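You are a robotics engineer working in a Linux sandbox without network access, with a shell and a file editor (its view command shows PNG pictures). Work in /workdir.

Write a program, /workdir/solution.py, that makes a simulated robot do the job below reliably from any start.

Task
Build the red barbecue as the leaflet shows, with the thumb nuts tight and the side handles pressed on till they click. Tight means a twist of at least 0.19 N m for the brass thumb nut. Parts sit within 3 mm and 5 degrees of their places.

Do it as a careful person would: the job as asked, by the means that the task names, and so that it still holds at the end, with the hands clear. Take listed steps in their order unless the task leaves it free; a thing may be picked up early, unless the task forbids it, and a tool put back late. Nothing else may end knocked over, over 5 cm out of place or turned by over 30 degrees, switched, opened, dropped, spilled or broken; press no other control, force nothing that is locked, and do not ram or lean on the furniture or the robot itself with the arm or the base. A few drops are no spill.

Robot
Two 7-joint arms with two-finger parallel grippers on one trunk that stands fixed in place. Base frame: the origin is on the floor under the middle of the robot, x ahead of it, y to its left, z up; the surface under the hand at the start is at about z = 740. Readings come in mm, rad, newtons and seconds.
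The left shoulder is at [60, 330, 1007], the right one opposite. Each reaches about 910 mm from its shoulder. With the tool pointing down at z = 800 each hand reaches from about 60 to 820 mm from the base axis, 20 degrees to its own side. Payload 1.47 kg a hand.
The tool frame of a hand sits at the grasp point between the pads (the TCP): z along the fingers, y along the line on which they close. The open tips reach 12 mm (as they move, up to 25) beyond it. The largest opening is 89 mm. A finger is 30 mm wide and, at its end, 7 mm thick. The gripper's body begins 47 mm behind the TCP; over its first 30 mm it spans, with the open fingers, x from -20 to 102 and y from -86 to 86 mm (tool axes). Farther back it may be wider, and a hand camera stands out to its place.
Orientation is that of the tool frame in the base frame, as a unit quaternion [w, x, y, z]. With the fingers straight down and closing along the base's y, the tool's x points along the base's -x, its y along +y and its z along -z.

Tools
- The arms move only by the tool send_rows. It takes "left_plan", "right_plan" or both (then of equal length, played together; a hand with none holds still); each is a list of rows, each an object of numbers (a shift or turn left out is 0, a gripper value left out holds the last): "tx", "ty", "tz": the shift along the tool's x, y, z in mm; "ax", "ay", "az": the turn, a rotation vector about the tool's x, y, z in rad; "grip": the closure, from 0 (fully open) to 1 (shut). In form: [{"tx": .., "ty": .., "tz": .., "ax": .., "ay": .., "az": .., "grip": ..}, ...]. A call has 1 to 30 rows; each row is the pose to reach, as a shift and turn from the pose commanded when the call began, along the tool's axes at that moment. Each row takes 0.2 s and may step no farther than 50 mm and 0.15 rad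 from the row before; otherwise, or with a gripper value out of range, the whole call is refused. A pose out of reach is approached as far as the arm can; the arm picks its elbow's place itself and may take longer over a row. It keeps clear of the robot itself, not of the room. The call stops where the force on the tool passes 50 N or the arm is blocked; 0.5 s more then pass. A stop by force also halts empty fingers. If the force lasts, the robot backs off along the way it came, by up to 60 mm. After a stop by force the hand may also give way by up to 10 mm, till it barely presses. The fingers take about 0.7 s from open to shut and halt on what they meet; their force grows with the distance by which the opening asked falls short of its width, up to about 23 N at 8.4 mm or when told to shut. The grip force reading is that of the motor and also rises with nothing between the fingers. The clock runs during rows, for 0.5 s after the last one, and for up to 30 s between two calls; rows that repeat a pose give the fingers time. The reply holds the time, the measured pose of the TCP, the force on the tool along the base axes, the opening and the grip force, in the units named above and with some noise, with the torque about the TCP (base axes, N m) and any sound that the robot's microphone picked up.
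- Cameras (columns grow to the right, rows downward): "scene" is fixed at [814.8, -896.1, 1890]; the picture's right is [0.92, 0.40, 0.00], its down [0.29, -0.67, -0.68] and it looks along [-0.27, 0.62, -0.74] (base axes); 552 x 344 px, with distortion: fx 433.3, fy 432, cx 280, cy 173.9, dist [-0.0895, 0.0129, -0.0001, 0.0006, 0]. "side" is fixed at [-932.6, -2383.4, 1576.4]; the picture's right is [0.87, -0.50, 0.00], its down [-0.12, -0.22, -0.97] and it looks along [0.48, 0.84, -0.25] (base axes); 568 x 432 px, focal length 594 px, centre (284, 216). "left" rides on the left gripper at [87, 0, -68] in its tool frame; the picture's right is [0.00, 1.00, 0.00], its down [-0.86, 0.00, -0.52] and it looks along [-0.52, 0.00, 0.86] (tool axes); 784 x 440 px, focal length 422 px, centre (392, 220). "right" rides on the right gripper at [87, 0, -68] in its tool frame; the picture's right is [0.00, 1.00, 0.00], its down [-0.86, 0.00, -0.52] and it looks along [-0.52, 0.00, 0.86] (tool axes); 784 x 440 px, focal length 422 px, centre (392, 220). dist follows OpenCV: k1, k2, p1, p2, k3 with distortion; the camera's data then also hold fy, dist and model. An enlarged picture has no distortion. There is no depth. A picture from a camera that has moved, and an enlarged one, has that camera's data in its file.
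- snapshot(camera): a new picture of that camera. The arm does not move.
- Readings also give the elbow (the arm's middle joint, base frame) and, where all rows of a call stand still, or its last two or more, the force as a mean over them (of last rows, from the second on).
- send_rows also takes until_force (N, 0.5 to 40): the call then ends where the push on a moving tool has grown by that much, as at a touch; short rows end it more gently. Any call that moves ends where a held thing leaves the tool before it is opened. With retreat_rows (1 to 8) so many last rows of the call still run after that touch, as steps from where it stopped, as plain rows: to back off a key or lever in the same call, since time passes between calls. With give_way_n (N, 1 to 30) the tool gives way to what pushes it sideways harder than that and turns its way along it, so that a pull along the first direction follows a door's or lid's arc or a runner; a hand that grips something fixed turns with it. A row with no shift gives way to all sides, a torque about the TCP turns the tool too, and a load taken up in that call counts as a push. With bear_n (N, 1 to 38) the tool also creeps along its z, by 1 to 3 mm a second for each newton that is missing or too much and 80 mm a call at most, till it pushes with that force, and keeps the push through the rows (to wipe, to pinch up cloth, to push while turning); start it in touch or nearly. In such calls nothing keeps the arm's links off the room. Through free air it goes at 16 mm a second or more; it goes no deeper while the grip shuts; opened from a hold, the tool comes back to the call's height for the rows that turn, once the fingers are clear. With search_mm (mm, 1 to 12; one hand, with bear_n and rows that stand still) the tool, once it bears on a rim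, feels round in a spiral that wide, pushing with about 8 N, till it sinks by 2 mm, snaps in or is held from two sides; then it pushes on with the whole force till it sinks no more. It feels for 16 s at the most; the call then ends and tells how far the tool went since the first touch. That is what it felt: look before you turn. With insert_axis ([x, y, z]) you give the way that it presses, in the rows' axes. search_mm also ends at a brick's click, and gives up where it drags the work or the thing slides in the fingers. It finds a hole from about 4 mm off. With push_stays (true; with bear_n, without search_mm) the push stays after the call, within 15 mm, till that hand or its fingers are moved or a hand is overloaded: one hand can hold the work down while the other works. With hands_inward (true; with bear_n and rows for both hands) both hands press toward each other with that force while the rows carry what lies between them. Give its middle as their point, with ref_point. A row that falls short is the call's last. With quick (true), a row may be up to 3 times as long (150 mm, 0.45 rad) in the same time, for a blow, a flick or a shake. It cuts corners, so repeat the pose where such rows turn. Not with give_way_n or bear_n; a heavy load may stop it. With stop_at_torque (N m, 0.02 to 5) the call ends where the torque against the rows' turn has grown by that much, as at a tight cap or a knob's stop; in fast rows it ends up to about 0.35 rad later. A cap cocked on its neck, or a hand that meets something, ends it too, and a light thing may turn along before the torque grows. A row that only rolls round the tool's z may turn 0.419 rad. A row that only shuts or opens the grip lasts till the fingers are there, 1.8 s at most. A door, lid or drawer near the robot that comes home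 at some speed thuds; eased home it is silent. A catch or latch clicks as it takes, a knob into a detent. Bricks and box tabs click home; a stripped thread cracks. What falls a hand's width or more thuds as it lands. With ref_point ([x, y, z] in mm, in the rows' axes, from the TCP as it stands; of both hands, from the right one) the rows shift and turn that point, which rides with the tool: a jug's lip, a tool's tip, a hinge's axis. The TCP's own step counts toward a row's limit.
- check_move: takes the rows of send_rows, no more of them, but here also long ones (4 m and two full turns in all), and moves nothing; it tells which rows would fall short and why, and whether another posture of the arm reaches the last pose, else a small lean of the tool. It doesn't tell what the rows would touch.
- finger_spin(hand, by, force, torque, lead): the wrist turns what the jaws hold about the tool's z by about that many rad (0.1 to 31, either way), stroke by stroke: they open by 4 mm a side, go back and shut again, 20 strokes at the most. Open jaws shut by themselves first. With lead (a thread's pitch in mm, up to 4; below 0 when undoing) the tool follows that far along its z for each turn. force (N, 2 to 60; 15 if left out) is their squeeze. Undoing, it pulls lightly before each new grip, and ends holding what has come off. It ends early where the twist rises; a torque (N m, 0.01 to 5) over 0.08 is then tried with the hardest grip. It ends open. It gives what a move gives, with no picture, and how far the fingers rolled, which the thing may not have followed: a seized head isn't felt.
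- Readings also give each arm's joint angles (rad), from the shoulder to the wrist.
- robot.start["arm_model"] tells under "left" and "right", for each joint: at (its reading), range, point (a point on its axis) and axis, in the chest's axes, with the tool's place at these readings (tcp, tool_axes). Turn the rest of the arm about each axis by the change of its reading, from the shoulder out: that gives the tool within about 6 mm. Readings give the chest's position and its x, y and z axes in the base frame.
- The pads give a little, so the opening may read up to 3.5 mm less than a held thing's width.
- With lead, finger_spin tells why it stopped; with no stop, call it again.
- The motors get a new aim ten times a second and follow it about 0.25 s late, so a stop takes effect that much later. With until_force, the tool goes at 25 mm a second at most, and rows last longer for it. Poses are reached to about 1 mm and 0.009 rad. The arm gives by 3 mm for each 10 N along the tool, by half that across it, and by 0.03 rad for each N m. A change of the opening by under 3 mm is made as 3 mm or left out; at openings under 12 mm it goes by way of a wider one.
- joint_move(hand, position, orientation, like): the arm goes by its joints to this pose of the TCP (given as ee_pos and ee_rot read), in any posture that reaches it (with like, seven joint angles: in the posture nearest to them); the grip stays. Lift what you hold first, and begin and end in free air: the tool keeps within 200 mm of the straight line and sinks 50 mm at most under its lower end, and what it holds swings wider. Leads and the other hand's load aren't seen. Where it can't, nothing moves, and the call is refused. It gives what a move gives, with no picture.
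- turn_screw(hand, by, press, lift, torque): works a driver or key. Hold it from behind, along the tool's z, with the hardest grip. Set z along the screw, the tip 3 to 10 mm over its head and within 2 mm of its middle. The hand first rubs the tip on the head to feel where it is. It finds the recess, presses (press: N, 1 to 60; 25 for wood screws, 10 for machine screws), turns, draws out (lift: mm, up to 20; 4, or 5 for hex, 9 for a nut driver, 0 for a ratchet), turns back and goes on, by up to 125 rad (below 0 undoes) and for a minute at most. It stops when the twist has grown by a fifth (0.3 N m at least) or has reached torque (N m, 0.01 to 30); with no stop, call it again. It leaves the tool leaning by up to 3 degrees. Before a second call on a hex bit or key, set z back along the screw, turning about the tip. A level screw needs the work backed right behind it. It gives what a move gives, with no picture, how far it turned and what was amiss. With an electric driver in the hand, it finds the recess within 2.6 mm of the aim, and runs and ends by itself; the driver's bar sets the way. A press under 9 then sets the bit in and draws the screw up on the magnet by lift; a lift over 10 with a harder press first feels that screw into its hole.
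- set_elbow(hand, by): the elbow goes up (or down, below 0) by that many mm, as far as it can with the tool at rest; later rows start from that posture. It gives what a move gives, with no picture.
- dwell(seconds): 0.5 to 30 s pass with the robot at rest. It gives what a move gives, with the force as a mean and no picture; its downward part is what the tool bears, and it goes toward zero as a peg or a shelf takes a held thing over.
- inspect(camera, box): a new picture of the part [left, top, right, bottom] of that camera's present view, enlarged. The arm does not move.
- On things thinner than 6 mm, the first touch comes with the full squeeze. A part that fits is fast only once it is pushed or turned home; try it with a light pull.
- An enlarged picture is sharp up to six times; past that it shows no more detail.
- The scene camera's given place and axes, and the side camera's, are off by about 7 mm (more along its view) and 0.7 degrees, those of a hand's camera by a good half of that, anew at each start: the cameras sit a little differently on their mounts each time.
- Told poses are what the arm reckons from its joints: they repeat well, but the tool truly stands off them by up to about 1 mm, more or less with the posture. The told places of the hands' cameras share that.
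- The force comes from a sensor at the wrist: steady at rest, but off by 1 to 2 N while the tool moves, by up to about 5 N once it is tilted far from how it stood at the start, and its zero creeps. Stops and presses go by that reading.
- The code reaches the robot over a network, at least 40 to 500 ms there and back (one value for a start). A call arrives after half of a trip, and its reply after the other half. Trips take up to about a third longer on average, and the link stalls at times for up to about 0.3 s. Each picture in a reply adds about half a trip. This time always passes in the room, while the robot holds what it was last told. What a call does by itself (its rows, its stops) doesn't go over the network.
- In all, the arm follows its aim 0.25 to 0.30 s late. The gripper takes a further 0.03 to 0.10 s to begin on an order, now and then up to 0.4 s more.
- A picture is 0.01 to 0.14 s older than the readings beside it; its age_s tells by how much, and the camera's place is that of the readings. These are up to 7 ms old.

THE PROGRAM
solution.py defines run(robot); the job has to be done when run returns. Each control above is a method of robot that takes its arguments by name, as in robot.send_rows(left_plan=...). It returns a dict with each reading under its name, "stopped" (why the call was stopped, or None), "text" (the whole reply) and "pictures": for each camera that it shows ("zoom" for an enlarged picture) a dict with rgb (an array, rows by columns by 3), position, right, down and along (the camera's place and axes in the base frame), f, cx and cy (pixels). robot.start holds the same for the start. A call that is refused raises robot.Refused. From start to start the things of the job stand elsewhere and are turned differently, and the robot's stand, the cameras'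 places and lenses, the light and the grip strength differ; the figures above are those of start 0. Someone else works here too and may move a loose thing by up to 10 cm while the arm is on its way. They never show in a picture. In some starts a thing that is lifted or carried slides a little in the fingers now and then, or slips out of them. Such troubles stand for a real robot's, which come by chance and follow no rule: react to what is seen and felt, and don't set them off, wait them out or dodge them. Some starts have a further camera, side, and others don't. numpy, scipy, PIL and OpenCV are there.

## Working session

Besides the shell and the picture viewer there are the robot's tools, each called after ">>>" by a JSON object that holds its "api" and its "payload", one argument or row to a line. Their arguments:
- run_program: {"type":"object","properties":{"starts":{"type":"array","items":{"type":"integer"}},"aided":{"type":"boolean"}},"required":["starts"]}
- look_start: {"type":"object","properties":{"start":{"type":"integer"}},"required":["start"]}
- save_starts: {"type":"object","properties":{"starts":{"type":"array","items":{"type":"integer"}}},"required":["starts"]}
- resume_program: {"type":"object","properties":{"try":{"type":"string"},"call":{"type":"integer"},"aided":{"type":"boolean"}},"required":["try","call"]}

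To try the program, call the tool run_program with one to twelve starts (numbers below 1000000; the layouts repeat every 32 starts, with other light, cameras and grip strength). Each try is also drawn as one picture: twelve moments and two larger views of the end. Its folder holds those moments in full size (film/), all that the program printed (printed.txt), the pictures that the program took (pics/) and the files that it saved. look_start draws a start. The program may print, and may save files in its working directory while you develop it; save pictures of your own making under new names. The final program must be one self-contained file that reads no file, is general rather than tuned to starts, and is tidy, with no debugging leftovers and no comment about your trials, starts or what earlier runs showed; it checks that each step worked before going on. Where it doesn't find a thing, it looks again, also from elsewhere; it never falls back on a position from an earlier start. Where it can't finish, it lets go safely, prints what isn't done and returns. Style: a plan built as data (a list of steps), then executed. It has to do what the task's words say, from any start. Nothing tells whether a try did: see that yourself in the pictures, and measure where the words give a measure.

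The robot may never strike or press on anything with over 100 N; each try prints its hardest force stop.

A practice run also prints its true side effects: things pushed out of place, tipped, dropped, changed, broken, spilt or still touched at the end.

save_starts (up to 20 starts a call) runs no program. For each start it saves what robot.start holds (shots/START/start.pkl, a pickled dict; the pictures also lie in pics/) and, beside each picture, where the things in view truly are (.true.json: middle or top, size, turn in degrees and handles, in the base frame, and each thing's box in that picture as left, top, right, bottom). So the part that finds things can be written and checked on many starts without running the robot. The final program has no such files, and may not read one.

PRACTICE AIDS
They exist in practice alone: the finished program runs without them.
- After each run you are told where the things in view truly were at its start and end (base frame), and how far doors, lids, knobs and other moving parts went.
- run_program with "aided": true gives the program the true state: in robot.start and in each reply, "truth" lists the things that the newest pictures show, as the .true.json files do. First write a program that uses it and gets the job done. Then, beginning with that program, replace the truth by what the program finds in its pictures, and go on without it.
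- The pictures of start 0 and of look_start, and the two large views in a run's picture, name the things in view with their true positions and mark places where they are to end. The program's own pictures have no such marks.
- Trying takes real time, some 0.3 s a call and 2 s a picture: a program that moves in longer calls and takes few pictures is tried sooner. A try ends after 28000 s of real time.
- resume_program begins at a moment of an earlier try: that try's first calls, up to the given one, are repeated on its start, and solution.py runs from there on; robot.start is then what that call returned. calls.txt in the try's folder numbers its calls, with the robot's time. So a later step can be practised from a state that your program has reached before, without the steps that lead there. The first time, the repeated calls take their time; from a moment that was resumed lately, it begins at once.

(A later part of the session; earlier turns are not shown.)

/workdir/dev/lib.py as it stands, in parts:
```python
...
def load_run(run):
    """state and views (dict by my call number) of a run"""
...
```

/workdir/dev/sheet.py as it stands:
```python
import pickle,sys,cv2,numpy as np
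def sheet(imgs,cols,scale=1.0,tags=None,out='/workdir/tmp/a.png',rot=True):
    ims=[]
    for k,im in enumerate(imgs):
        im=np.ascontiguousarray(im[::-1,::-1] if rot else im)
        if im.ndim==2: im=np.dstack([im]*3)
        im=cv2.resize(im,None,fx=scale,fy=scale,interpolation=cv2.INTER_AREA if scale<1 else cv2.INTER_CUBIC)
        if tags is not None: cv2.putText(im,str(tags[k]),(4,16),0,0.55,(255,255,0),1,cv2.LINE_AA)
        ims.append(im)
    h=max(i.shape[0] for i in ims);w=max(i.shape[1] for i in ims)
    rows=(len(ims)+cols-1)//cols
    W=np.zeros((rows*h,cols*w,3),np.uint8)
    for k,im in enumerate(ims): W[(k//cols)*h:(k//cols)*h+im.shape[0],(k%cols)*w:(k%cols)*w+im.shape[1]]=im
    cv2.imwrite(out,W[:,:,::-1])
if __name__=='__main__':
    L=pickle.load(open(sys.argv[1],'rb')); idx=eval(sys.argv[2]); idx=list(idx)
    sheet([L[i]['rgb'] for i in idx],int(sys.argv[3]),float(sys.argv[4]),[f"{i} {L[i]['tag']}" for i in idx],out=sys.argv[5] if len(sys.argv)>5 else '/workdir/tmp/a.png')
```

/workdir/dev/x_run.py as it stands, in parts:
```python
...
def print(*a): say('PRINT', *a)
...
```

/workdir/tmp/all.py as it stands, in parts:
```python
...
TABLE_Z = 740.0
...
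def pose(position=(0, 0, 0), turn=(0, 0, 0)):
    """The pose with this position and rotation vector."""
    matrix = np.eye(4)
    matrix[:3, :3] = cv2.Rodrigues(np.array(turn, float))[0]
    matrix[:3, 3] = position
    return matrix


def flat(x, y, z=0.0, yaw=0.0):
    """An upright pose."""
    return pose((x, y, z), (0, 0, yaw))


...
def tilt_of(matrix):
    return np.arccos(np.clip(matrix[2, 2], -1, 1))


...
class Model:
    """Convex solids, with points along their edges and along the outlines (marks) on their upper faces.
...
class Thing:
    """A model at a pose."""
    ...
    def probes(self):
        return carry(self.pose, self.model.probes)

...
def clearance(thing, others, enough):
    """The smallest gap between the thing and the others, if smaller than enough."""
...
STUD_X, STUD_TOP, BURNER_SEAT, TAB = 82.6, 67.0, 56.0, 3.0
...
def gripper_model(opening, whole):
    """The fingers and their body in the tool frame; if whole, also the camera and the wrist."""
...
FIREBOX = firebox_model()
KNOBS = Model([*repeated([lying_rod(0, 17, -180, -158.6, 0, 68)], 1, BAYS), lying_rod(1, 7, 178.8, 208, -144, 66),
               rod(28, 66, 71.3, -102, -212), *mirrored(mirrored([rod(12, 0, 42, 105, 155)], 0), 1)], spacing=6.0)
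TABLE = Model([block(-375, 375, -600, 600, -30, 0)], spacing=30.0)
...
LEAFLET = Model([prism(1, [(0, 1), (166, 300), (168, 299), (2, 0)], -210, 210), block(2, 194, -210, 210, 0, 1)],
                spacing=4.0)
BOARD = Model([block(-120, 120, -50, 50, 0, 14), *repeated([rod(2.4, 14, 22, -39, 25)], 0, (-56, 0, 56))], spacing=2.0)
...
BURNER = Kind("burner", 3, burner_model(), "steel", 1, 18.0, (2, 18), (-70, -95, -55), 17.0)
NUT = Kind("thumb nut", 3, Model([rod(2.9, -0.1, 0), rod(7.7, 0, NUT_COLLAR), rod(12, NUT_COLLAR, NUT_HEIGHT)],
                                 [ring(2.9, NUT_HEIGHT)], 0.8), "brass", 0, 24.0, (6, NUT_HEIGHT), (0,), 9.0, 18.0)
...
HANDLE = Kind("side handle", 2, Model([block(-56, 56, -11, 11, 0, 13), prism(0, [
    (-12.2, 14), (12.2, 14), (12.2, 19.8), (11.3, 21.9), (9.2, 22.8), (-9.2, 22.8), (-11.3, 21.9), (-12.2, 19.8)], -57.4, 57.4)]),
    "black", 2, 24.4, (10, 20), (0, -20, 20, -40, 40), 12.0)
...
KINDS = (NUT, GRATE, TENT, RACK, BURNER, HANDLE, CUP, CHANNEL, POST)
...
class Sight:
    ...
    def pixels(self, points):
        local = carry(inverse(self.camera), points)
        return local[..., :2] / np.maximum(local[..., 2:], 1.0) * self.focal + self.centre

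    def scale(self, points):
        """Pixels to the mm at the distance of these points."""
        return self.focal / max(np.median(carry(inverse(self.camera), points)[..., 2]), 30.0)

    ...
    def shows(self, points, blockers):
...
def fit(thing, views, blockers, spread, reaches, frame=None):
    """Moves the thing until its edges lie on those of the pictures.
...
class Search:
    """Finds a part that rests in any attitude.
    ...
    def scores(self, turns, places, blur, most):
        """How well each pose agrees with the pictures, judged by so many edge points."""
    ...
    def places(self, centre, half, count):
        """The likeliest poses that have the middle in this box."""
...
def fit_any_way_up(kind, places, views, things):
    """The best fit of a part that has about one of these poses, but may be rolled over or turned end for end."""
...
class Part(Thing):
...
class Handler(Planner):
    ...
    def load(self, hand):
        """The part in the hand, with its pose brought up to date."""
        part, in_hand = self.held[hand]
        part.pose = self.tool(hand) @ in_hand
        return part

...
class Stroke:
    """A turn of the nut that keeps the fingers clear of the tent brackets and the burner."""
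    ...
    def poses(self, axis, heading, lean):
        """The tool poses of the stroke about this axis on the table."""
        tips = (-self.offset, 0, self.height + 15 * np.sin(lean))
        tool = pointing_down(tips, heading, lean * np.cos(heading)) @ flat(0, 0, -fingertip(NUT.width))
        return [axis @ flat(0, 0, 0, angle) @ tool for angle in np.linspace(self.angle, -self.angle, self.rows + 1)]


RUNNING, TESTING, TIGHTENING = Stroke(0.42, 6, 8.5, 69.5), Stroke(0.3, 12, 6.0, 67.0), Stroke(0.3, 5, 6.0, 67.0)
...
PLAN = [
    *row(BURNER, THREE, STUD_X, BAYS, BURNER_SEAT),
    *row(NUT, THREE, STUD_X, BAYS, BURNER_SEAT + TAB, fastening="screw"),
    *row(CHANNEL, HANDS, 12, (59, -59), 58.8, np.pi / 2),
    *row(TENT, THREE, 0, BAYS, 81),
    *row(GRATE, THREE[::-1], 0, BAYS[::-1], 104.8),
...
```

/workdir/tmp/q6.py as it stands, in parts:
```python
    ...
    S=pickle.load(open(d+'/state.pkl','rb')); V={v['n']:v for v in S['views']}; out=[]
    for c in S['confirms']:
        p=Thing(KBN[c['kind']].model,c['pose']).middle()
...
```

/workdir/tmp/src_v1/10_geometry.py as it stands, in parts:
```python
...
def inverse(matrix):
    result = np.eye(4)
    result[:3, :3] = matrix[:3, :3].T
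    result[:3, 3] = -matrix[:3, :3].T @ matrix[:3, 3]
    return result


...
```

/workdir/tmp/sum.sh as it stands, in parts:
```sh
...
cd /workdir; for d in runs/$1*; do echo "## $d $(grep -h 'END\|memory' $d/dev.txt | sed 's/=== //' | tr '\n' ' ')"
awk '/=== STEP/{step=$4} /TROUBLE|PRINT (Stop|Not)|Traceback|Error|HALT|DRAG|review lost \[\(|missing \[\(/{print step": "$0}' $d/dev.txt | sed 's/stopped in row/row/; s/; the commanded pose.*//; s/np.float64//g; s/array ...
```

```bash
cd /workdir && awk -F'[][]' '$2>=715 && $2<=935' runs/037_start230/dev.txt | grep -v "loc firebox" | sed 's/np.float64//g; s/array//g; s/  */ /g; s/\[ /[/g' | cut -c1-260 | grep -v "travel" | head -90
```

```text
[715] loc rack post [713, 715] 0.75/0.70 moved [2. -1.1 -0.6 3.6 6.8 7.8]
[721] loc rack post [720, 721] 0.83/0.80 moved [-0.2 1.5 -0.2 1.9 2.3 1. ]
[721] misfit 1.4 [0.3 1. -2.3 6.9 -3.8 0. ]
[725] loc rack post [724, 725] 0.68/0.66 moved [0.3 0.5 0.2 -0.8 1.5 -0. ]
[725] misfit 0.5 [0.2 0.5 0.2 -0.8 1.5 0. ]
[725] misfit 0.5 [0.2 0.5 0.2 -0.8 1.5 0. ]
[725] misfit 757.3 [-265.4 -708.6 -75.1 0. 0.1 -0. ]
[725] === STEP 18 right rack post t 1676 cpu 163 real 1884
[725] misfit 407.3 [-243.5 -325.2 -75.1 0. 0.1 -0. ]
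[725] WAY right cost 0.06 lean 0.00 from [453. -446. 740.] tilt 0.00 to [680. -109. 815.] direct
[731] loc rack post [731] 0.67/0.64 moved [-4.1 4.1 -0.1 0.7 -0.2 76.2]
[735] took F [0.5 0.4 -0.5] w 12.1
[739] loc rack post [738, 739] 0.62/0.46 moved [-8.8 -0.5 -4.8 0.7 183.3 0.1]
[740] send_rows stopped: None | right hand out of reach, approached as far as the arm can: row 2 (row 2: the arm is stretched; short by 5.0 mm and 0.07 rad)
[740] === TROUBLE the right hand was stopped: out of reach t 1700 cpu 165 real 1909
[740] PRINT Trying again, because the right hand was stopped: out of reach.
[741] send_rows stopped: None | right hand out of reach, approached as far as the arm can: row 3 (row 3: the arm is stretched; short by 6.0 mm and 0.0 rad)
[758] review lost []
[765] any way up 0.52/0.50 tilt 0.32
[765] CONFIRM rack post True [761, 763, 765] from [449. -394. 806.] to [466. -458. 808.] tilt 0.32 cpu 5
[765] missing []
[765] LOOKED AGAIN rack post missing [] cpu 173
[765] === STEP 18 right rack post t 1744 cpu 173 real 1956
[765] misfit 405.0 [-5.8 -404.1 -65.6 45. 316. -7.2]
[765] WAY right cost 0.04 lean -0.25 from [451. -445. 749.] tilt 0.32 to [678. -110. 815.] direct
[770] loc rack post [770] 0.81/0.77 moved [-0. 0.7 -0.8 0.5 1.2 11.9]
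[772] === TROUBLE the fingers met something on their way round the rack post t 1758 cpu 174 real 1968
[772] PRINT Trying again, because the fingers met something on their way round the rack post.
[785] review lost []
[791] any way up 0.27/0.19 tilt 1.73
[791] CONFIRM rack post False [787, 789, 791] from [272. -454. 806.] to [272. -454. 806.] tilt 0.00 cpu 5
[796] REFUSED joint_move was refused: it found no way there; nothing moved
[798] send_rows stopped: None | left hand out of reach, approached as far as the arm can: row 14 (row 14: the arm would meet the other arm; short by 6.0 mm and 0.017 rad)
[801] any way up 0.23/0.21 tilt 1.71
[801] CONFIRM rack post False [794, 796, 801] from [368. -307. 746.] to [368. -307. 746.] tilt 1.56 cpu 5
[808] any way up 0.29/0.20 tilt 1.56
[808] CONFIRM rack post False [803, 806, 808] from [436. -318. 759.] to [436. -318. 759.] tilt 1.65 cpu 5
[814] any way up 0.35/0.26 tilt 1.56
[814] CONFIRM rack post False [810, 812, 814] from [442. -431. 748.] to [442. -431. 748.] tilt 1.58 cpu 5
[814] missing [('rack post', 1)]
[834] review lost []
[840] any way up 0.22/0.21 tilt 1.41
[840] CONFIRM rack post False [836, 838, 840] from [267. -175. 745.] to [267. -175. 745.] tilt 1.60 cpu 5
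[846] any way up 0.26/0.18 tilt 1.51
[846] CONFIRM rack post False [842, 844, 846] from [374. -322. 747.] to [374. -322. 747.] tilt 1.62 cpu 4
[846] missing [('rack post', 1)]
[871] REFUSED joint_move was refused: it found no way there; nothing moved
[881] review lost []
[887] any way up 0.32/0.30 tilt 0.46
[887] CONFIRM rack post False [883, 885, 887] from [449. -394. 806.] to [449. -394. 806.] tilt 0.00 cpu 5
[893] any way up 0.52/0.49 tilt 1.35
[893] CONFIRM rack post True [889, 891, 893] from [319. 3. 746.] to [272. -40. 753.] tilt 1.35 cpu 5
[893] missing []
[893] LOOKED AGAIN rack post missing [] cpu 401
[893] === STEP 18 right rack post t 2054 cpu 401 real 2456
[893] misfit 424.5 [420.4 -51. -76.3 -1273.7 -461.6 -353.7]
[893] === TROUBLE no hand can take a rack post to its place t 2054 cpu 409 real 2465
[893] PRINT Trying again, because no hand can take a rack post to its place.
[905] review lost []
[911] any way up 0.49/0.46 tilt 0.34
[911] CONFIRM rack post True [907, 909, 911] from [449. -394. 806.] to [466. -456. 807.] tilt 0.34 cpu 4
[911] missing []
[911] LOOKED AGAIN rack post missing [] cpu 417
[911] === STEP 18 right rack post t 2096 cpu 417 real 2505
[911] misfit 403.4 [-336.1 -221.5 -66.9 308.9 134.4 -21. ]
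[911] WAY right cost 0.05 lean -0.33 from [452. -442. 748.] tilt 0.34 to [679. -109. 815.] direct
[916] loc rack post [916] 0.77/0.75 moved [-1.5 -0.5 -0.8 -0.4 1.5 44.6]
[920] took F [0.7 1.3 -1.6] w 12.1
[924] loc rack post [923, 924] 0.56/0.37 moved [-0.5 -0.6 -0.3 -5.3 35.6 0.3]
[930] loc rack post [929, 930] 0.66/0.50 moved [0.5 0.1 0.3 -0.1 16. 0. ]
[930] misfit 1.8 [1.7 -0.2 0.6 -0.7 -13.8 -0. ]
[934] loc rack post [933, 934] 0.58/0.48 moved [0. 0.2 0.6 -0.8 -0.8 -0. ]
[934] misfit 0.3 [0.1 0.2 0.6 -0.8 -0.8 -0. ]
[934] misfit 0.3 [0.1 0.2 0.6 -0.8 -0.8 -0. ]
[934] === STEP 19 warming rack t 2134 cpu 420 real 2538
[934] misfit 435.5 [-9.8 399.5 -183.1 0.1 -0. -80.9]
[934] WAY left cost 0.48 lean -0.20 from [282. 78. 740.] tilt 0.00 to [681. 84. 923.] direct
```

```bash
cd /workdir && grep -h "REFUSED" runs/037_*/dev.txt | cut -c1-330 | sed 's/^\[[0-9]*\] //' | sed 's/[0-9]\+/N/g' | sort | uniq -c | sort -rn | head; awk -F'[][]' '$2>=287 && $2<=298' runs/037_start254/dev.txt | cut -c1-420; awk -F'[][]' '$2>=570 && $2<=690' runs/037_start256/dev.txt | grep -v "loc firebox" | sed 's/np.float64//g; s/array//g; s/  */ /g; s/\[ /[/g' | cut -c1-200 | grep -v "travel" | head -70
```

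```text
     80 REFUSED joint_move was refused: it found no way there; nothing moved
[287]    loc firebox [286] 0.49/0.46 moved [-0.1  0.  -0.   0.  -0.  -0. ]
[287]    loc firebox [287] 0.56/0.54 moved [-1.1  0.7  0.   0.  -0.   3.4]
[287]    loc thumb nut [286, 287] 0.78/0.76 moved [-0.6 -0.1 -0.5 -0.1 -0.3 -0. ]
[287]    misfit 0.8 [-0.6 -0.1 -0.5 -0.1 -0.3 -0. ]
[287]    misfit 0.8 [-0.6 -0.1 -0.5 -0.1 -0.3 -0. ]
[287]    misfit 489.9 [ -399.2  -280.7   -43.3 -3141.2     0.      1.7]
[287] === STEP 5 right thumb nut t 872 cpu 87 real 1025
[287]    misfit 429.8 [ -395.4  -162.8   -43.3 -3141.2     0.      1.7]
[287] WAY left cost 6.08 lean 1.14 from [ 259. -183.  756.] tilt 3.14 to [ 287. -247.  756.] HALT
[290] REFUSED joint_move was refused: it found no way there; nothing moved
[292] send_rows stopped: None | left hand out of reach, approached as far as the arm can: row 3 (row 3: the arm would meet the other arm; short by 32.0 mm and 0.052 rad)
[292] REFUSED joint_move was refused: it found no way there; nothing moved
[293] REFUSED joint_move was refused: it found no way there; nothing moved
[294] send_rows stopped: None | left hand out of reach, approached as far as the arm can: row 14 (row 14: the arm would meet the other arm; short by 19.0 mm and 0.017 rad)
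[295] REFUSED joint_move was refused: it found no way there; nothing moved
[297] send_rows stopped: None | left hand out of reach, approached as far as the arm can: row 4 (row 4: the arm would meet the other arm; short by 18.0 mm and 0.0 rad)
[297] REFUSED joint_move was refused: it found no way there; nothing moved
[298] send_rows stopped: None | left hand out of reach, approached as far as the arm can: row 25 (row 25: the arm would meet the other arm; short by 17.0 mm and 0.105 rad)
[298] === TROUBLE the left arm has no clear way to [ 245. -183.  810.] t 925 cpu 99 real 1077
[298] PRINT Trying again, because the left arm has no clear way to [ 245. -183.  810.].
[574] loc side handle [573, 574] 0.65/0.63 moved [-0.8 0.7 0.1 -1.9 -12.2 -3.7]
[574] misfit 1.4 [-0.3 -1. 3.9 1.9 23.3 6.3]
[575] send_rows stopped: None | ('left', ([-3.1, -0.4, 15.3]), (856.9))
[576] send_rows stopped: None | ('left', ([-7.8, -1.2, 25.2]), (856.8))
[578] === STEP 14 left side handle t 1665 cpu 121 real 1750
[578] misfit 1.3 [0.8 -0.8 1.5 5.3 19. 3.5]
[578] misfit 398.8 [-245.1 -219.5 -79.1 0.1 0.1 -1173. ]
[582] loc side handle [582] 0.63/0.60 moved [-2. 2.5 -0.4 0.5 0. -19.9]
[585] send_rows stopped: None | heard: snap ('left', ([-10.2, -0.2, 19.8]), (866.4))
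[587] loc side handle [587] 0.72/0.70 moved [1. -3.2 -2.6 -314.4 -68.8 -4.5]
[587] misfit 11.3 [1.8 -6.7 -2.1 -314.4 -68.9 -4.5]
[587] === TROUBLE the side handle doesn't sit in its seat t 1684 cpu 123 real 1770
[587] PRINT Trying again, because the side handle doesn't sit in its seat.
[599] review lost []
[605] any way up 0.52/0.30 tilt 3.14
[605] CONFIRM side handle True [601, 603, 605] from [509. 421. 827.] to [509. 422. 830.] tilt 3.14 cpu 6
[605] missing []
[605] LOOKED AGAIN side handle missing [] cpu 138
[605] === STEP 14 left side handle t 1728 cpu 138 real 1826
[605] misfit 399.0 [-246.3 -218.7 -79.1 0.1 0.1 -1172.1]
[605] misfit 109.9 [0.8 -0.1 22.8 3141.3 -18.1 8.4]
[605] WAY PASS left->right cost 1.49 from [510. 422. 842.] meet [449. 11. 1010.] to [244. -21. 740.]
[609] loc side handle [609] 0.65/0.61 moved [-0.6 -0.2 0.7 -0.1 -3.5 -0.3]
[612] === TROUBLE the fingers met something on their way round the side handle t 1749 cpu 141 real 1846
[612] PRINT Trying again, because the fingers met something on their way round the side handle.
[626] review lost []
[632] any way up 0.59/0.51 tilt 0.02
[632] CONFIRM side handle True [628, 630, 632] from [510. 422. 837.] to [510. 422. 830.] tilt 0.02 cpu 6
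[632] missing []
[632] LOOKED AGAIN side handle missing [] cpu 156
[632] === STEP 14 left side handle t 1803 cpu 156 real 1911
[632] misfit 399.4 [-246.1 -219.4 -79.1 0.1 0.1 -1172.5]
[632] misfit 1.4 [0.2 -0.7 0. -17.8 0.3 -12. ]
[635] loc side handle [635] 0.61/0.37 moved [0.8 -0.3 -0.6 0. 1.3 0.2]
[638] send_rows stopped: None | ('left', ([-8.9, -2.1, 19.4]), (866.2))
[640] loc side handle [640] 0.66/0.62 moved [1.2 -0. -4.7 -9.9 40.6 -3.6]
[640] misfit 7.1 [0.8 -0.1 -4.7 -10. 40.6 -3.6]
[640] === TROUBLE the side handle doesn't sit in its seat t 1824 cpu 157 real 1928
[640] PRINT Trying again, because the side handle doesn't sit in its seat.
[653] review lost []
[659] any way up 0.55/0.37 tilt 3.13
[659] CONFIRM side handle True [655, 657, 659] from [512. 422. 840.] to [510. 422. 830.] tilt 3.13 cpu 6
[659] missing []
[659] LOOKED AGAIN side handle missing [] cpu 173
[659] === STEP 14 left side handle t 1869 cpu 173 real 1981
[659] misfit 399.7 [-245.9 -220. -79.1 0.1 0.1 -1173.1]
[659] misfit 109.5 [0.9 -0.4 22.7 -3127.3 19.8 -4.5]
[659] WAY PASS left->right cost 1.52 from [510. 422. 842.] meet [449. 11. 1010.] to [244. -21. 740.]
[663] loc side handle [663] 0.62/0.37 moved [0. -0.2 0.9 0.3 -1.8 0.7]
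[666] === TROUBLE the fingers met something on their way round the side handle t 1889 cpu 176 real 1996
[666] PRINT Trying again, because the fingers met something on their way round the side handle.
[680] review lost []
[686] any way up 0.61/0.55 tilt 0.02
[686] CONFIRM side handle True [682, 684, 686] from [511. 401. 808.] to [510. 422. 831.] tilt 0.02 cpu 6
[686] missing []
[686] LOOKED AGAIN side handle missing [] cpu 191
[686] === STEP 14 left side handle t 1939 cpu 191 real 2054
[686] misfit 399.5 [-246.3 -219.4 -79.1 0.1 0.1 -1171.9]
[686] misfit 1.4 [-0. -0.6 0.2 -19.3 -2.4 -12.8]
```

```bash
cd /workdir && cat dev/lib.py; cat tmp/crop.py; grep -l "CONFIRM side handle" runs/03*/dev.txt; ls tmp/*.py | tr '\n' ' '; head -c 1500 runs/036_start223/dev.txt
```

```text
import pickle,json,glob,os,sys,time
exec(compile(''.join(open(f).read() for f in sorted(glob.glob('/workdir/src/*.py'))),'/workdir/tmp/all.py','exec'))
open('/workdir/tmp/all.py','w').write(''.join(open(f).read() for f in sorted(glob.glob('/workdir/src/*.py'))))
sys.path.insert(0,'/workdir/dev')
from sheet import sheet
np.set_printoptions(suppress=True,linewidth=200,precision=2)
def truth(s): return json.load(open(f'/workdir/shots/{s%32}/pics/000_scene.true.json'))['things']
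def truthF(s):
    t=[t for t in truth(s) if 'firebox' in t['name']][0]
    return flat(*t['centre'][:2],740,np.radians(t['yaw']+90))@flat(15,8.5)
def logviews(run,mounts=None):
    L=pickle.load(open(f'/workdir/runs/{run}/log.pkl','rb'))
    return [View(p,p['hand'],p['reading'][p['hand']+'_gripper_width'] if 'reading' in p else 88,np.eye(4) if mounts is None else mounts[p['hand']]) for p in L]
def draw(view,things,blockers=(),scale=1,im=None,col=(0,255,0)):
    if im is None: im=cv2.resize(view.rgb,None,fx=scale,fy=scale,interpolation=cv2.INTER_CUBIC)
    for t in things:
        P,T=visible_edges(t,view,[b for b in blockers if b is not t],5000)
        for u,v in zip(view.pixels(P-T*.3),view.pixels(P+T*.3)):
            cv2.line(im,tuple((((u+.5)*scale-.5)*16).astype(int)),tuple((((v+.5)*scale-.5)*16).astype(int)),col,1,cv2.LINE_AA,4)
    return im
def tw(M): return twist_of(M)*[1,1,1,1e3,1e3,1e3]
def load_run(run):
    """state and views (dict by my call number) of a run"""
    d=glob.glob(f'/workdir/runs/{run}*')[0]; S=pickle.load(open(d+'/state.pkl','rb'))
    fs=[f for f in sorted(glob.glob(d+'/pics/*.png'),key=lambda f:int(os.path.basename(f).split('_')[0])) if not os.path.basename(f).startswith('000')]
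    fs=fs[len(fs)-len(S['views']):]
    class Lazy(dict):
        def __missing__(self,n):
            k=[v['n'] for v in S['views']].index(n); v=S['views'][k]; T=v['told']
            pic=dict(rgb=np.ascontiguousarray(cv2.imread(fs[k])[:,:,::-1]),position=T[:3,3],right=T[:3,0],down=T[:3,1],along=T[:3,2],f=v['focal'],cx=v['centre'][0]+.5,cy=v['centre'][1]+.5)
            w=View(pic,v['hand'],S['mounts'][v['hand']],[Thing(gripper_model(round(v['opening']),False),v.get('tool',T@inverse(CAMERA_IN_TOOL)))]+([Thing(gripper_model(round(v['other'][1]),True),v['other'][0])] if 'other' in v else [])); w.n=n; w.file=fs[k]; self[n]=w; return w
    S['ns']=[v['n'] for v in S['views']]
    return S,Lazy()
def replay(S,W,n):
    """thing, views, blockers, record of the part's locate that used view n"""
    K={k.name:k for k in KINDS}; f=[f for f in S['fits'] if n in f['ns'] and f['kind']][-1]
    views=[W[m] for m in f['ns']]
    for v,c in zip(views,f['cams']): v.camera=c
    for v,m in zip(views,f.get('before',[])): v.before=m and W[m]
    bl=[]
    for name,T in f['blockers']: bl+=[Thing(FIREBOX,T),Thing(KNOBS,T)] if name=='firebox' else [Part(K[name].model,T,K[name])]
    bl+=[Thing(LEAFLET,S['leaflet'])]
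    k=K[f['kind'][0]]; return Part(k.model,f['start'],k),views,bl,f
exec(open('/workdir/dev/lib.py').read())
# crop.py RUN:n:x0,y0,x1,y1[:scale] ...
ims=[];R={}
for a in sys.argv[1:]:
    run,n,*rest=a.split(':')
    if run not in R: R[run]=load_run(run)
    im=R[run][1][int(n)].rgb
    if rest: x0,y0,x1,y1=map(int,rest[0].split(',')); im=im[y0:y1,x0:x1]
    s=min(520/im.shape[1],400/im.shape[0]); im=cv2.resize(im,None,fx=s,fy=s,interpolation=cv2.INTER_CUBIC); t=np.zeros((400,520,3),np.uint8); t[:im.shape[0],:im.shape[1]]=im; cv2.putText(t,n,(5,20),0,.7,(255,255,0),2); ims.append(t)
while len(ims)%3: ims.append(ims[0]*0)
cv2.imwrite('/workdir/tmp/a.png',np.vstack([np.hstack(ims[i:i+3]) for i in range(0,len(ims),3)])[:,:,::-1])
runs/037_start256/dev.txt
tmp/all.py tmp/cal.py tmp/cfg.py tmp/crop.py tmp/d204.py tmp/det.py tmp/det2.py tmp/drops.py tmp/e1.py tmp/e2.py tmp/e3.py tmp/e4.py tmp/e5.py tmp/ed.py tmp/f1.py tmp/f2.py tmp/f3.py tmp/f4.py tmp/f5.py tmp/f6.py tmp/fbt.py tmp/g.py tmp/land.py tmp/lean.py tmp/mem.py tmp/n2.py tmp/n3.py tmp/nut.py tmp/nutf.py tmp/nutv.py tmp/plan.py tmp/plan32.py tmp/q.py tmp/q1.py tmp/q2.py tmp/q3.py tmp/q4.py tmp/q5.py tmp/q6.py tmp/q7.py tmp/q8.py tmp/q9.py tmp/reg.py tmp/reg2.py tmp/show.py tmp/show2.py tmp/simp.py tmp/srch.py tmp/t.py tmp/t1.py tmp/t2.py tmp/tab.py tmp/tab2.py tmp/top.py tmp/tr.py tmp/tru.py tmp/z.py tmp/zoom.py [43] missing [('flame channel', 1)]
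[67] missing [('flame channel', 1)]
[92] missing [('flame channel', 1)]
[92] === SURVEYED t 220 cpu 47 real 315
[96]    loc burner [96] 0.62/0.61 moved [-0.6 -0.3  0.6  1.8 -0.4 -3.8]
[100] took F [ 0.2  0.3 -0.7] w 18.9
[115] DROP burner [ 424. -165.  883.] [107, 109, 111, 113, 115]
[118]    loc burner [118] 0.61/0.59 moved [-0.5 -0.5  0.3  2.3  0.8  2.9]
[122] took F [ 0.1  0.2 -0.5] w 18.9
[136] DROP burner [ 420. -204.  883.] [128, 130, 132, 134, 136]
[139]    loc side handle [139] 0.14/0.10 moved [   1.5  -11.     0.1    0.    -0.1 -118.4]
[139] TROUBLE side handle the side handle isn't where it was
[144]    loc heat tent [144] 0.81/0.79 moved [-0.5 -0.5  1.2  0.5 -0.3 -0.9]
[148] took F [-0.1  0.3 -1.3] w 54.1
[152] send_rows stopped: None | right hand out of reach, approached as far as the arm can: row 2 (row 2: the arm is stretched; short by 13.0 mm and 0.0 rad)
[166] DROP heat tent [ 569. -204.  901.] [156, 158, 160, 162, 166]
[171]    loc rack post [171] 0.67/0.66 moved [-1.  -0.9 -0.3  0.4  0.7  0.4]
[175] took F [ 1.2 -1.7 -0.5] w 12.0
[178] send_rows stopped: None | heard: thud
[191] DROP rack post [ 435. -357.  935.] [183, 185, 187, 189, 191]
[194]    loc grease cup [194] 0.77/0.75 moved [-0.6 -0.8  0.4  1.   0.4 12. ]
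[198] took F [ 0.   0.2 -0.5] w 43.5
[212] DROP grease cup [ 500. -164.  894.] [204, 206, 208, 210, 212]
[215]    loc grate [215] 0.66/0.63 moved [0.9 0.1 0.4 0.8 0.4 0.8]
[219] took F [-0.2 -0.3 -8. ] w 59.2
[2
```

```bash
cd /workdir && cat tmp/drops.py tmp/srch.py | cut -c1-260; grep -h "DROP side" runs/036*/dev.txt; python3 tmp/crop.py 037_start256:601 037_start256:603 037_start256:605 037_start256:655 037_start256:657 037_start256:659
```

```text
exec(open('/workdir/dev/lib.py').read())
# drops.py RUN... : a crop round each drop in the most central view
ims=[]
for run in sys.argv[1:]:
    S,W=load_run(run)
    for i,d in enumerate(S['drops']):
        spot=d['spot'].copy(); spot[2]=780
        n=min(d['ns'],key=lambda n:np.linalg.norm(W[n].pixels(spot[None])[0]-(392,170)))
        im=cv2.resize(W[n].rgb,(522,293),interpolation=cv2.INTER_AREA); p=W[n].pixels(spot[None])[0]*2/3
        cv2.circle(im,tuple(p.astype(int)),4,(0,255,0),1)
        cv2.putText(im,f"{run[-3:]}.{i} {d['kind']} {n}",(5,20),0,.6,(255,255,0),2); ims.append(im)
while len(ims)%3: ims.append(ims[0]*0)
cv2.imwrite('/workdir/tmp/a.png',np.vstack([np.hstack(ims[i:i+3]) for i in range(0,len(ims),3)])[:,:,::-1])
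exec(open('/workdir/dev/lib.py').read())
K={k.name:k for k in KINDS}; TN={'burner':'short burner tube','heat tent':'short heat tent','grate':'narrow iron grate'}
ims=[]
for run in sys.argv[1:]:
    S,W=load_run(run); TR={n:r for n,c,k,r in S['trace']}; extra=[]
    for i,d in enumerate(S['drops']):
        kind=K[d['kind']]; views=[W[n] for n in d['ns']]
        if kind is NUT: continue
        known=[Part(K[n].model,T,K[n]) for n,T,_ in d['parts']]
        things=[Thing(FIREBOX,S['firebox']),Thing(KNOBS,S['firebox']),Thing(LEAFLET,S['leaflet']),Thing(BOARD,S['board'])]+known+extra
        t0=time.time(); c=np.r_[d['spot'][:2],TABLE_Z+65]
        found=Search(kind,views,things+[Thing(TABLE,S['table'])],c).places(c,np.array([200,200,65]),3); t1=time.time()
        tr={}
        for n in d['ns']:
            for t in TR[n].get('truth',[]):
                if t['name']==TN.get(kind.name,kind.name) and all(np.linalg.norm(p.middle()-t['centre'])>10 for p in known+extra if p.kind is kind): tr[tuple(t['centre'])]=t
        err=lambda p:min([np.linalg.norm(Thing(kind.model,p).middle()-k) for k in tr]+[999])
        c=Thing(kind.model,found[0]).middle(); fit_any_way_up(kind,Search(kind,views,things,c).places(c,np.ones(3)*(25+Thing(kind.model,found[0]).radius()/3),3),views,things); fits=[f for _,f in DEBUG]; show=[]
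        for s_,f in DEBUG: f.s=s_
        for f in fits:
            if all(apart(f.pose,g.pose)[1]>.3 for g in show): show.append(f)
        print(run[-3:],i,kind.name,'%.0f+%.0fs'%(t1-t0,time.time()-t1),[t['tilt'] for k,t in tr.items()][:2],[int(err(p)) for p in found],' | '.join('%d:%.2f/%.2f e%d t%d'%(f.s,f.match,f.weakest,err(f.pose),np.degrees(tilt_of(f.pose))) for f in show[:3]),flush
        t=Part(kind.model,fits[0].pose,kind); extra.append(t)
        n=min(d['ns'],key=lambda n:np.linalg.norm(W[n].pixels(t.middle()[None])[0]-(392,170))); v=W[n]
        im=draw(v,[t]); im=cv2.resize(im,(392,220),interpolation=cv2.INTER_AREA); cv2.putText(im,f"{run[-3:]}.{i} {d['kind']} {n}",(5,20),0,.5,(255,255,0),1); ims.append(im)
while len(ims)%4: ims.append(ims[0]*0)
cv2.imwrite('/workdir/tmp/a.png',np.vstack([np.hstack(ims[i:i+4]) for i in range(0,len(ims),4)])[:,:,::-1])
[66] DROP side handle [725.   8. 885.] [56, 59, 61, 63, 66]
[164] DROP side handle [689. 146. 885.] [153, 156, 158, 162, 164]
[126] DROP side handle [639. 212. 885.] [118, 120, 122, 124, 126]
[94] DROP side handle [661. 396. 905.] [84, 86, 90, 92, 94]
[142] DROP side handle [677. 399. 885.] [134, 136, 138, 140, 142]
[171] DROP side handle [545. 384. 909.] [163, 165, 167, 169, 171]
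[92] DROP side handle [706. 319. 885.] [83, 86, 88, 90, 92]
[75] DROP side handle [626. 177. 885.] [66, 69, 71, 73, 75]
[212] DROP side handle [717. 465. 906.] [204, 206, 208, 210, 212]
```

View /workdir/tmp/a.png

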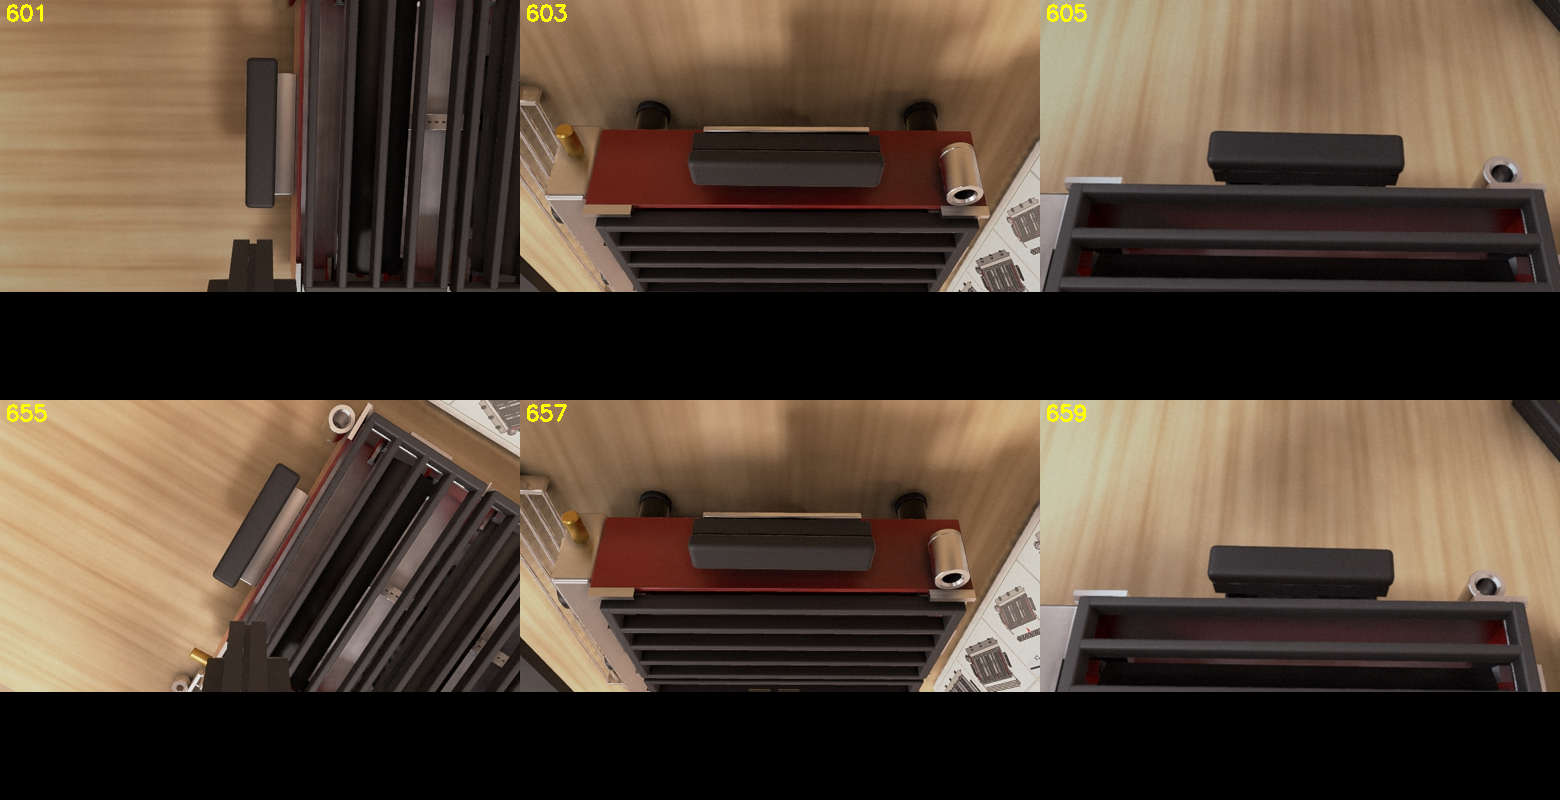

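```bash
cd /workdir && cat > tmp/h1.py <<'E'
exec(open('/workdir/dev/lib.py').read())
K={k.name:k for k in KINDS}
exec(open('/workdir/tmp/hm.py').read())
def rolls(kind,place,views,things):
    middle=pose(kind.model.middle); out=[]
    for r in range(4):
        p=place@middle@pose(turn=(r*np.pi/2,0,0))@inverse(middle)
        s=fit(Thing(kind.model,p),views,things,np.r_[2,2,2,.2,.06,.06],(3,1.5,1.5,.8,.4),p@middle); out.append(s)
    return out
def txt(fs): return ' | '.join('t%3d %.2f/%.2f n%d S%d'%(np.degrees(tilt_of(f.pose)),f.match,f.weakest,f.count,f.count*(f.match-.25)) for f in sorted(fs,key=lambda f:tilt_of(f.pose)))
S,W=load_run('037_start256')
for c in S['confirms']:
    if c['kind']!='side handle': continue
    views=[W[n] for n in c['ns']]
    for v,cam in zip(views,c['cams']): v.camera=cam
    things=[Thing(FIREBOX,c['firebox']),Thing(KNOBS,c['firebox'])]+[Part(K[n].model,T,K[n]) for n,T in c['known']]
    print(txt(rolls(HANDLE,c['firebox']@PLAN[14].seat,views,things)))
ims=[]
if not os.path.exists('/workdir/tmp/hd.pkl'):
    R=[]
    for d in sorted(glob.glob('/workdir/runs/036*')):
        run=os.path.basename(d); S,W=load_run(run)
        for i,dr in enumerate(S.get('drops',[])):
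            if dr['kind']!='side handle': continue
            views=[W[n] for n in dr['ns']]; known=[Part(K[n].model,T,K[n]) for n,T,_ in dr['parts']]
            things=[Thing(FIREBOX,S['firebox']),Thing(KNOBS,S['firebox']),Thing(LEAFLET,S['leaflet']),Thing(BOARD,S['board'])]+known
            c=np.r_[dr['spot'][:2],TABLE_Z+65]
            found=Search(HANDLE,views,things+[Thing(TABLE,S['table'])],c[2]).places(c,np.array([200,200,65]),3)
            R.append((run,i,fit_any_way_up(HANDLE,found,views,things).pose))
    pickle.dump(R,open('/workdir/tmp/hd.pkl','wb'))
for run,i,p in pickle.load(open('/workdir/tmp/hd.pkl','rb')):
    S,W=load_run(run); dr=S['drops'][i]; views=[W[n] for n in dr['ns']]; known=[Part(K[n].model,T,K[n]) for n,T,_ in dr['parts']]
    things=[Thing(FIREBOX,S['firebox']),Thing(KNOBS,S['firebox']),Thing(LEAFLET,S['leaflet']),Thing(BOARD,S['board'])]+known
    t=Thing(HANDLE.model,p); print(run[-3:],t.middle().round(),'t%d'%np.degrees(tilt_of(p)),txt(rolls(HANDLE,p,views,things)))
    for v in sorted(views,key=lambda v:-v.shows(t.probes(),things).mean()-v.scale(t.probes())/10)[:2]:
        c=v.pixels(t.middle()[None])[0]; s=v.scale(t.probes())*75
        im=cv2.warpAffine(v.rgb,np.array([[130/s,0,130-c[0]*130/s],[0,130/s,130-c[1]*130/s]]),(260,260),flags=cv2.INTER_CUBIC); im=np.uint8((im/255.)**.6*255); cv2.putText(im,run[-3:],(5,20),0,.6,(255,255,0),1); ims.append(im)
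while len(ims)%6: ims.append(ims[0]*0)
cv2.imwrite('/workdir/tmp/a.png',np.vstack([np.hstack(ims[i:i+6]) for i in range(0,len(ims),6)])[:,:,::-1])
E
echo "" > tmp/hm.py; time python3 tmp/h1.py
```

```text
t  1 0.67/0.56 n1132 S479 | t 88 0.44/0.40 n1291 S247 | t 93 0.48/0.39 n1288 S300 | t179 0.53/0.29 n1201 S341
t  1 0.58/0.52 n1247 S411 | t 90 0.43/0.36 n1254 S226 | t 91 0.44/0.37 n1331 S247 | t178 0.44/0.34 n1357 S251
t  0 0.65/0.53 n1059 S427 | t 89 0.44/0.39 n1271 S238 | t 93 0.46/0.42 n1220 S260 | t179 0.55/0.36 n1201 S363
t  1 0.61/0.55 n1115 S401 | t 90 0.41/0.39 n1278 S200 | t 91 0.35/0.32 n1333 S138 | t173 0.43/0.33 n1253 S230
218 [673. -20. 827.] t36 t 36 0.62/0.49 n1908 S712 | t 89 0.48/0.47 n2283 S534 | t 92 0.48/0.50 n2128 S484 | t143 0.56/0.47 n2160 S661
218 [667.  84. 795.] t87 t  7 0.59/0.51 n1767 S607 | t 76 0.45/0.41 n2150 S430 | t 87 0.65/0.66 n2086 S834 | t178 0.50/0.50 n1839 S451
220 [565. 198. 798.] t85 t  3 0.59/0.43 n1766 S593 | t 85 0.65/0.54 n2201 S875 | t 86 0.45/0.41 n2202 S432 | t177 0.55/0.51 n2022 S599
221 [622. 415. 740.] t0 t  0 0.58/0.50 n1928 S643 | t 84 0.54/0.48 n1912 S560 | t 87 0.51/0.46 n2219 S581 | t174 0.50/0.50 n1987 S492
222 [646. 374. 764.] t83 t  4 0.60/0.52 n1826 S638 | t 83 0.65/0.59 n2147 S851 | t 84 0.49/0.42 n2105 S501 | t174 0.55/0.47 n2037 S615
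224 [626. 497. 736.] t82 t 11 0.62/0.38 n1898 S698 | t 81 0.61/0.33 n2286 S832 | t 97 0.47/0.30 n2139 S469 | t174 0.52/0.27 n1935 S513
225 [750. 238. 752.] t178 t  1 0.62/0.56 n1890 S696 | t 89 0.52/0.55 n2324 S624 | t 92 0.52/0.57 n2160 S577 | t178 0.63/0.61 n2143 S805
226 [557. 147. 798.] t135 t 46 0.49/0.37 n1757 S424 | t 84 0.64/0.56 n2068 S800 | t131 0.45/0.36 n2071 S422 | t135 0.50/0.46 n2000 S503
227 [715. 357. 752.] t84 t  4 0.74/0.56 n1752 S856 | t 84 0.67/0.70 n2164 S915 | t 87 0.54/0.51 n2012 S584 | t174 0.65/0.60 n2041 S810
real	1m11.130s
user	1m43.797s
sys	0m0.659s
```

View /workdir/tmp/a.png

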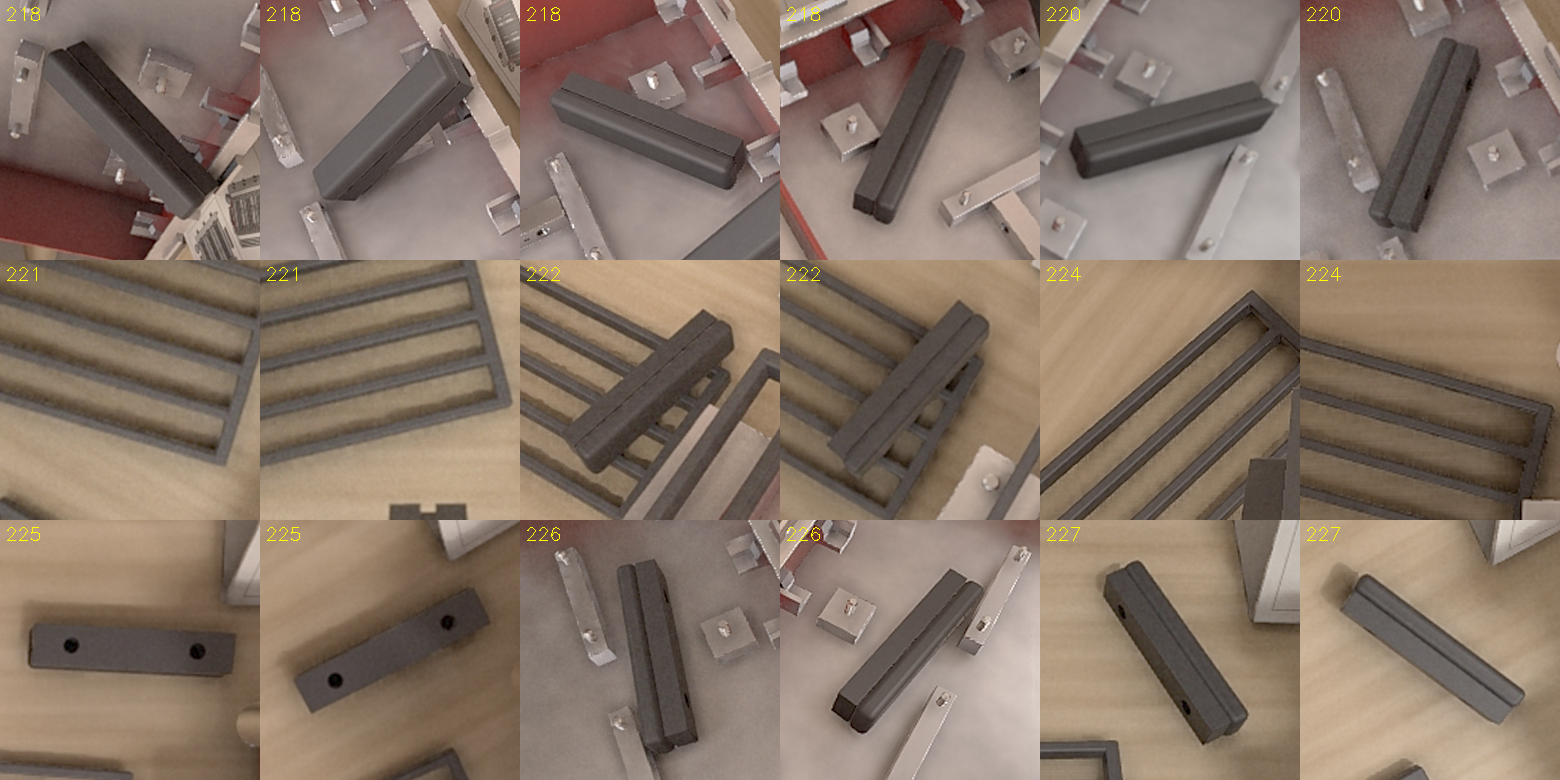

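```bash
cd /workdir && cat > tmp/h2.py <<'E'
exec(open('/workdir/dev/lib.py').read())
K={k.name:k for k in KINDS}
fb=Thing(FIREBOX,flat(0,0,TABLE_Z)); bu=Thing(BURNER.model,fb.pose@PLAN[1].seat); axis=flat(STUD_X,0,TABLE_Z)
for s in (RUNNING,TIGHTENING,Stroke(.35,5,7,67.5),Stroke(.35,5,7,67),Stroke(.35,5,6.5,67),Stroke(.3,5,6,67.5)):
  for lean in (0,.15):
    print(s,lean,[[round(min(clearance(Thing(Model(gripper_model(w,True).solids,spacing=1.),t),[o],9) for t in s.poses(axis,0.,lean)),1) for o in (fb,bu)] for w in (22,29)])
for d in sorted(glob.glob('/workdir/runs/037*')):
    run=os.path.basename(d); S,W=load_run(run)
    for c in S['confirms']:
        kind=K[c['kind']]
        if kind is NUT: continue
        views=[W[n] for n in c['ns']]
        for v,cam in zip(views,c['cams']): v.camera=cam
        things=[Thing(FIREBOX,c['firebox']),Thing(KNOBS,c['firebox']),Thing(LEAFLET,S['leaflet']),Thing(BOARD,S['board'])]+[Part(K[n].model,T,K[n]) for n,T in c['known']]
        t=Thing(kind.model,c['pose']); s=Search(kind,views,[Thing(TABLE,S['table'])]+things,t.middle()[2])
        f=fit(t,views,things,np.full(6,1e-3),(.4,))
        print(run[-3:],c['ns'][0],kind.name,c['ok'],t.middle().round(),'t%.2f'%tilt_of(t.pose),'match %.2f'%f.match,'score %.3f'%(s.scores(Rotation.from_matrix(t.pose[None,:3,:3]),t.middle()[None],1.0,400)[0]/3),'gap %.1f %.1f'%(clearance(t,things,8),t.probes()[:,2].min()-TABLE_Z))
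E
python3 tmp/h2.py
```

```text
Stroke(angle=0.42, rows=6, offset=8.5, height=69.5) 0 [[np.float64(3.7), np.float64(-1.0)], [np.float64(2.5), np.float64(-0.5)]]
Stroke(angle=0.42, rows=6, offset=8.5, height=69.5) 0.15 [[np.float64(4.4), np.float64(-0.9)], [np.float64(4.1), np.float64(-0.4)]]
Stroke(angle=0.3, rows=5, offset=6.0, height=67.0) 0 [[np.float64(3.3), np.float64(-0.2)], [np.float64(2.7), np.float64(0.1)]]
Stroke(angle=0.3, rows=5, offset=6.0, height=67.0) 0.15 [[np.float64(4.8), np.float64(-0.1)], [np.float64(3.7), np.float64(0.1)]]
Stroke(angle=0.35, rows=5, offset=7, height=67.5) 0 [[np.float64(3.0), np.float64(-0.9)], [np.float64(2.6), np.float64(-0.4)]]
Stroke(angle=0.35, rows=5, offset=7, height=67.5) 0.15 [[np.float64(4.5), np.float64(-0.8)], [np.float64(3.2), np.float64(-0.3)]]
Stroke(angle=0.35, rows=5, offset=7, height=67) 0 [[np.float64(3.0), np.float64(-1.2)], [np.float64(2.6), np.float64(-0.8)]]
Stroke(angle=0.35, rows=5, offset=7, height=67) 0.15 [[np.float64(4.5), np.float64(-1.2)], [np.float64(3.2), np.float64(-0.7)]]
Stroke(angle=0.35, rows=5, offset=6.5, height=67) 0 [[np.float64(3.0), np.float64(-1.0)], [np.float64(2.2), np.float64(-0.5)]]
Stroke(angle=0.35, rows=5, offset=6.5, height=67) 0.15 [[np.float64(4.0), np.float64(-0.9)], [np.float64(3.2), np.float64(-0.4)]]
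Stroke(angle=0.3, rows=5, offset=6, height=67.5) 0 [[np.float64(3.3), np.float64(0.3)], [np.float64(2.7), np.float64(0.5)]]
Stroke(angle=0.3, rows=5, offset=6, height=67.5) 0.15 [[np.float64(4.8), np.float64(0.4)], [np.float64(3.6), np.float64(0.5)]]
230 761 rack post True [ 466. -458.  808.] t0.32 match 0.51 score 0.064 gap -5.9 8.1
230 787 rack post False [ 272. -454.  806.] t0.00 match 0.07 score -0.001 gap -6.0 4.0
230 794 rack post False [ 368. -307.  746.] t1.56 match 0.13 score 0.014 gap 4.9 -0.9
230 803 rack post False [ 436. -318.  759.] t1.65 match 0.14 score 0.021 gap -2.8 9.7
230 810 rack post False [ 442. -431.  748.] t1.58 match 0.10 score 0.021 gap -6.9 1.5
230 836 rack post False [ 267. -175.  745.] t1.60 match 0.12 score 0.016 gap -6.5 -2.6
230 842 rack post False [ 374. -322.  747.] t1.62 match 0.16 score 0.017 gap -6.9 -1.1
230 883 rack post False [ 449. -394.  806.] t0.00 match 0.10 score 0.002 gap -6.0 4.0
230 889 rack post True [272. -40. 753.] t1.35 match 0.52 score 0.017 gap -5.8 -6.7
230 907 rack post True [ 466. -456.  807.] t0.34 match 0.49 score 0.048 gap -6.9 6.7
239 497 heat tent True [ 698. -385.  751.] t2.75 match 0.56 score 0.571 gap 8.0 1.5
239 632 grate True [322. 463. 746.] t0.00 match 0.69 score 0.416 gap 8.0 0.0
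239 740 grease cup True [ 734. -227.  765.] t1.41 match 0.56 score 0.077 gap 8.0 0.6
239 855 warming rack True [303.  86. 748.] t0.00 match 0.64 score 0.129 gap 8.0 0.0
245 101 burner True [ 426. -227.  749.] t0.00 match 0.64 score 0.090 gap 2.5 -0.2
251 487 heat tent True [ 751. -403.  750.] t0.00 match 0.47 score 0.176 gap 8.0 0.0
252 107 burner True [ 195. -123.  749.] t0.00 match 0.55 score 0.080 gap 8.0 -0.2
256 86 burner True [287. -74. 749.] t0.00 match 0.35 score 0.061 gap 8.0 -0.2
256 601 side handle True [509. 422. 830.] t3.14 match 0.53 score 0.144 gap -4.0 78.7
256 628 side handle True [510. 422. 830.] t0.02 match 0.59 score 0.201 gap -6.1 78.9
256 655 side handle True [510. 422. 830.] t3.13 match 0.55 score 0.147 gap -3.9 78.7
256 682 side handle True [510. 422. 831.] t0.02 match 0.61 score 0.211 gap -6.3 78.9
```

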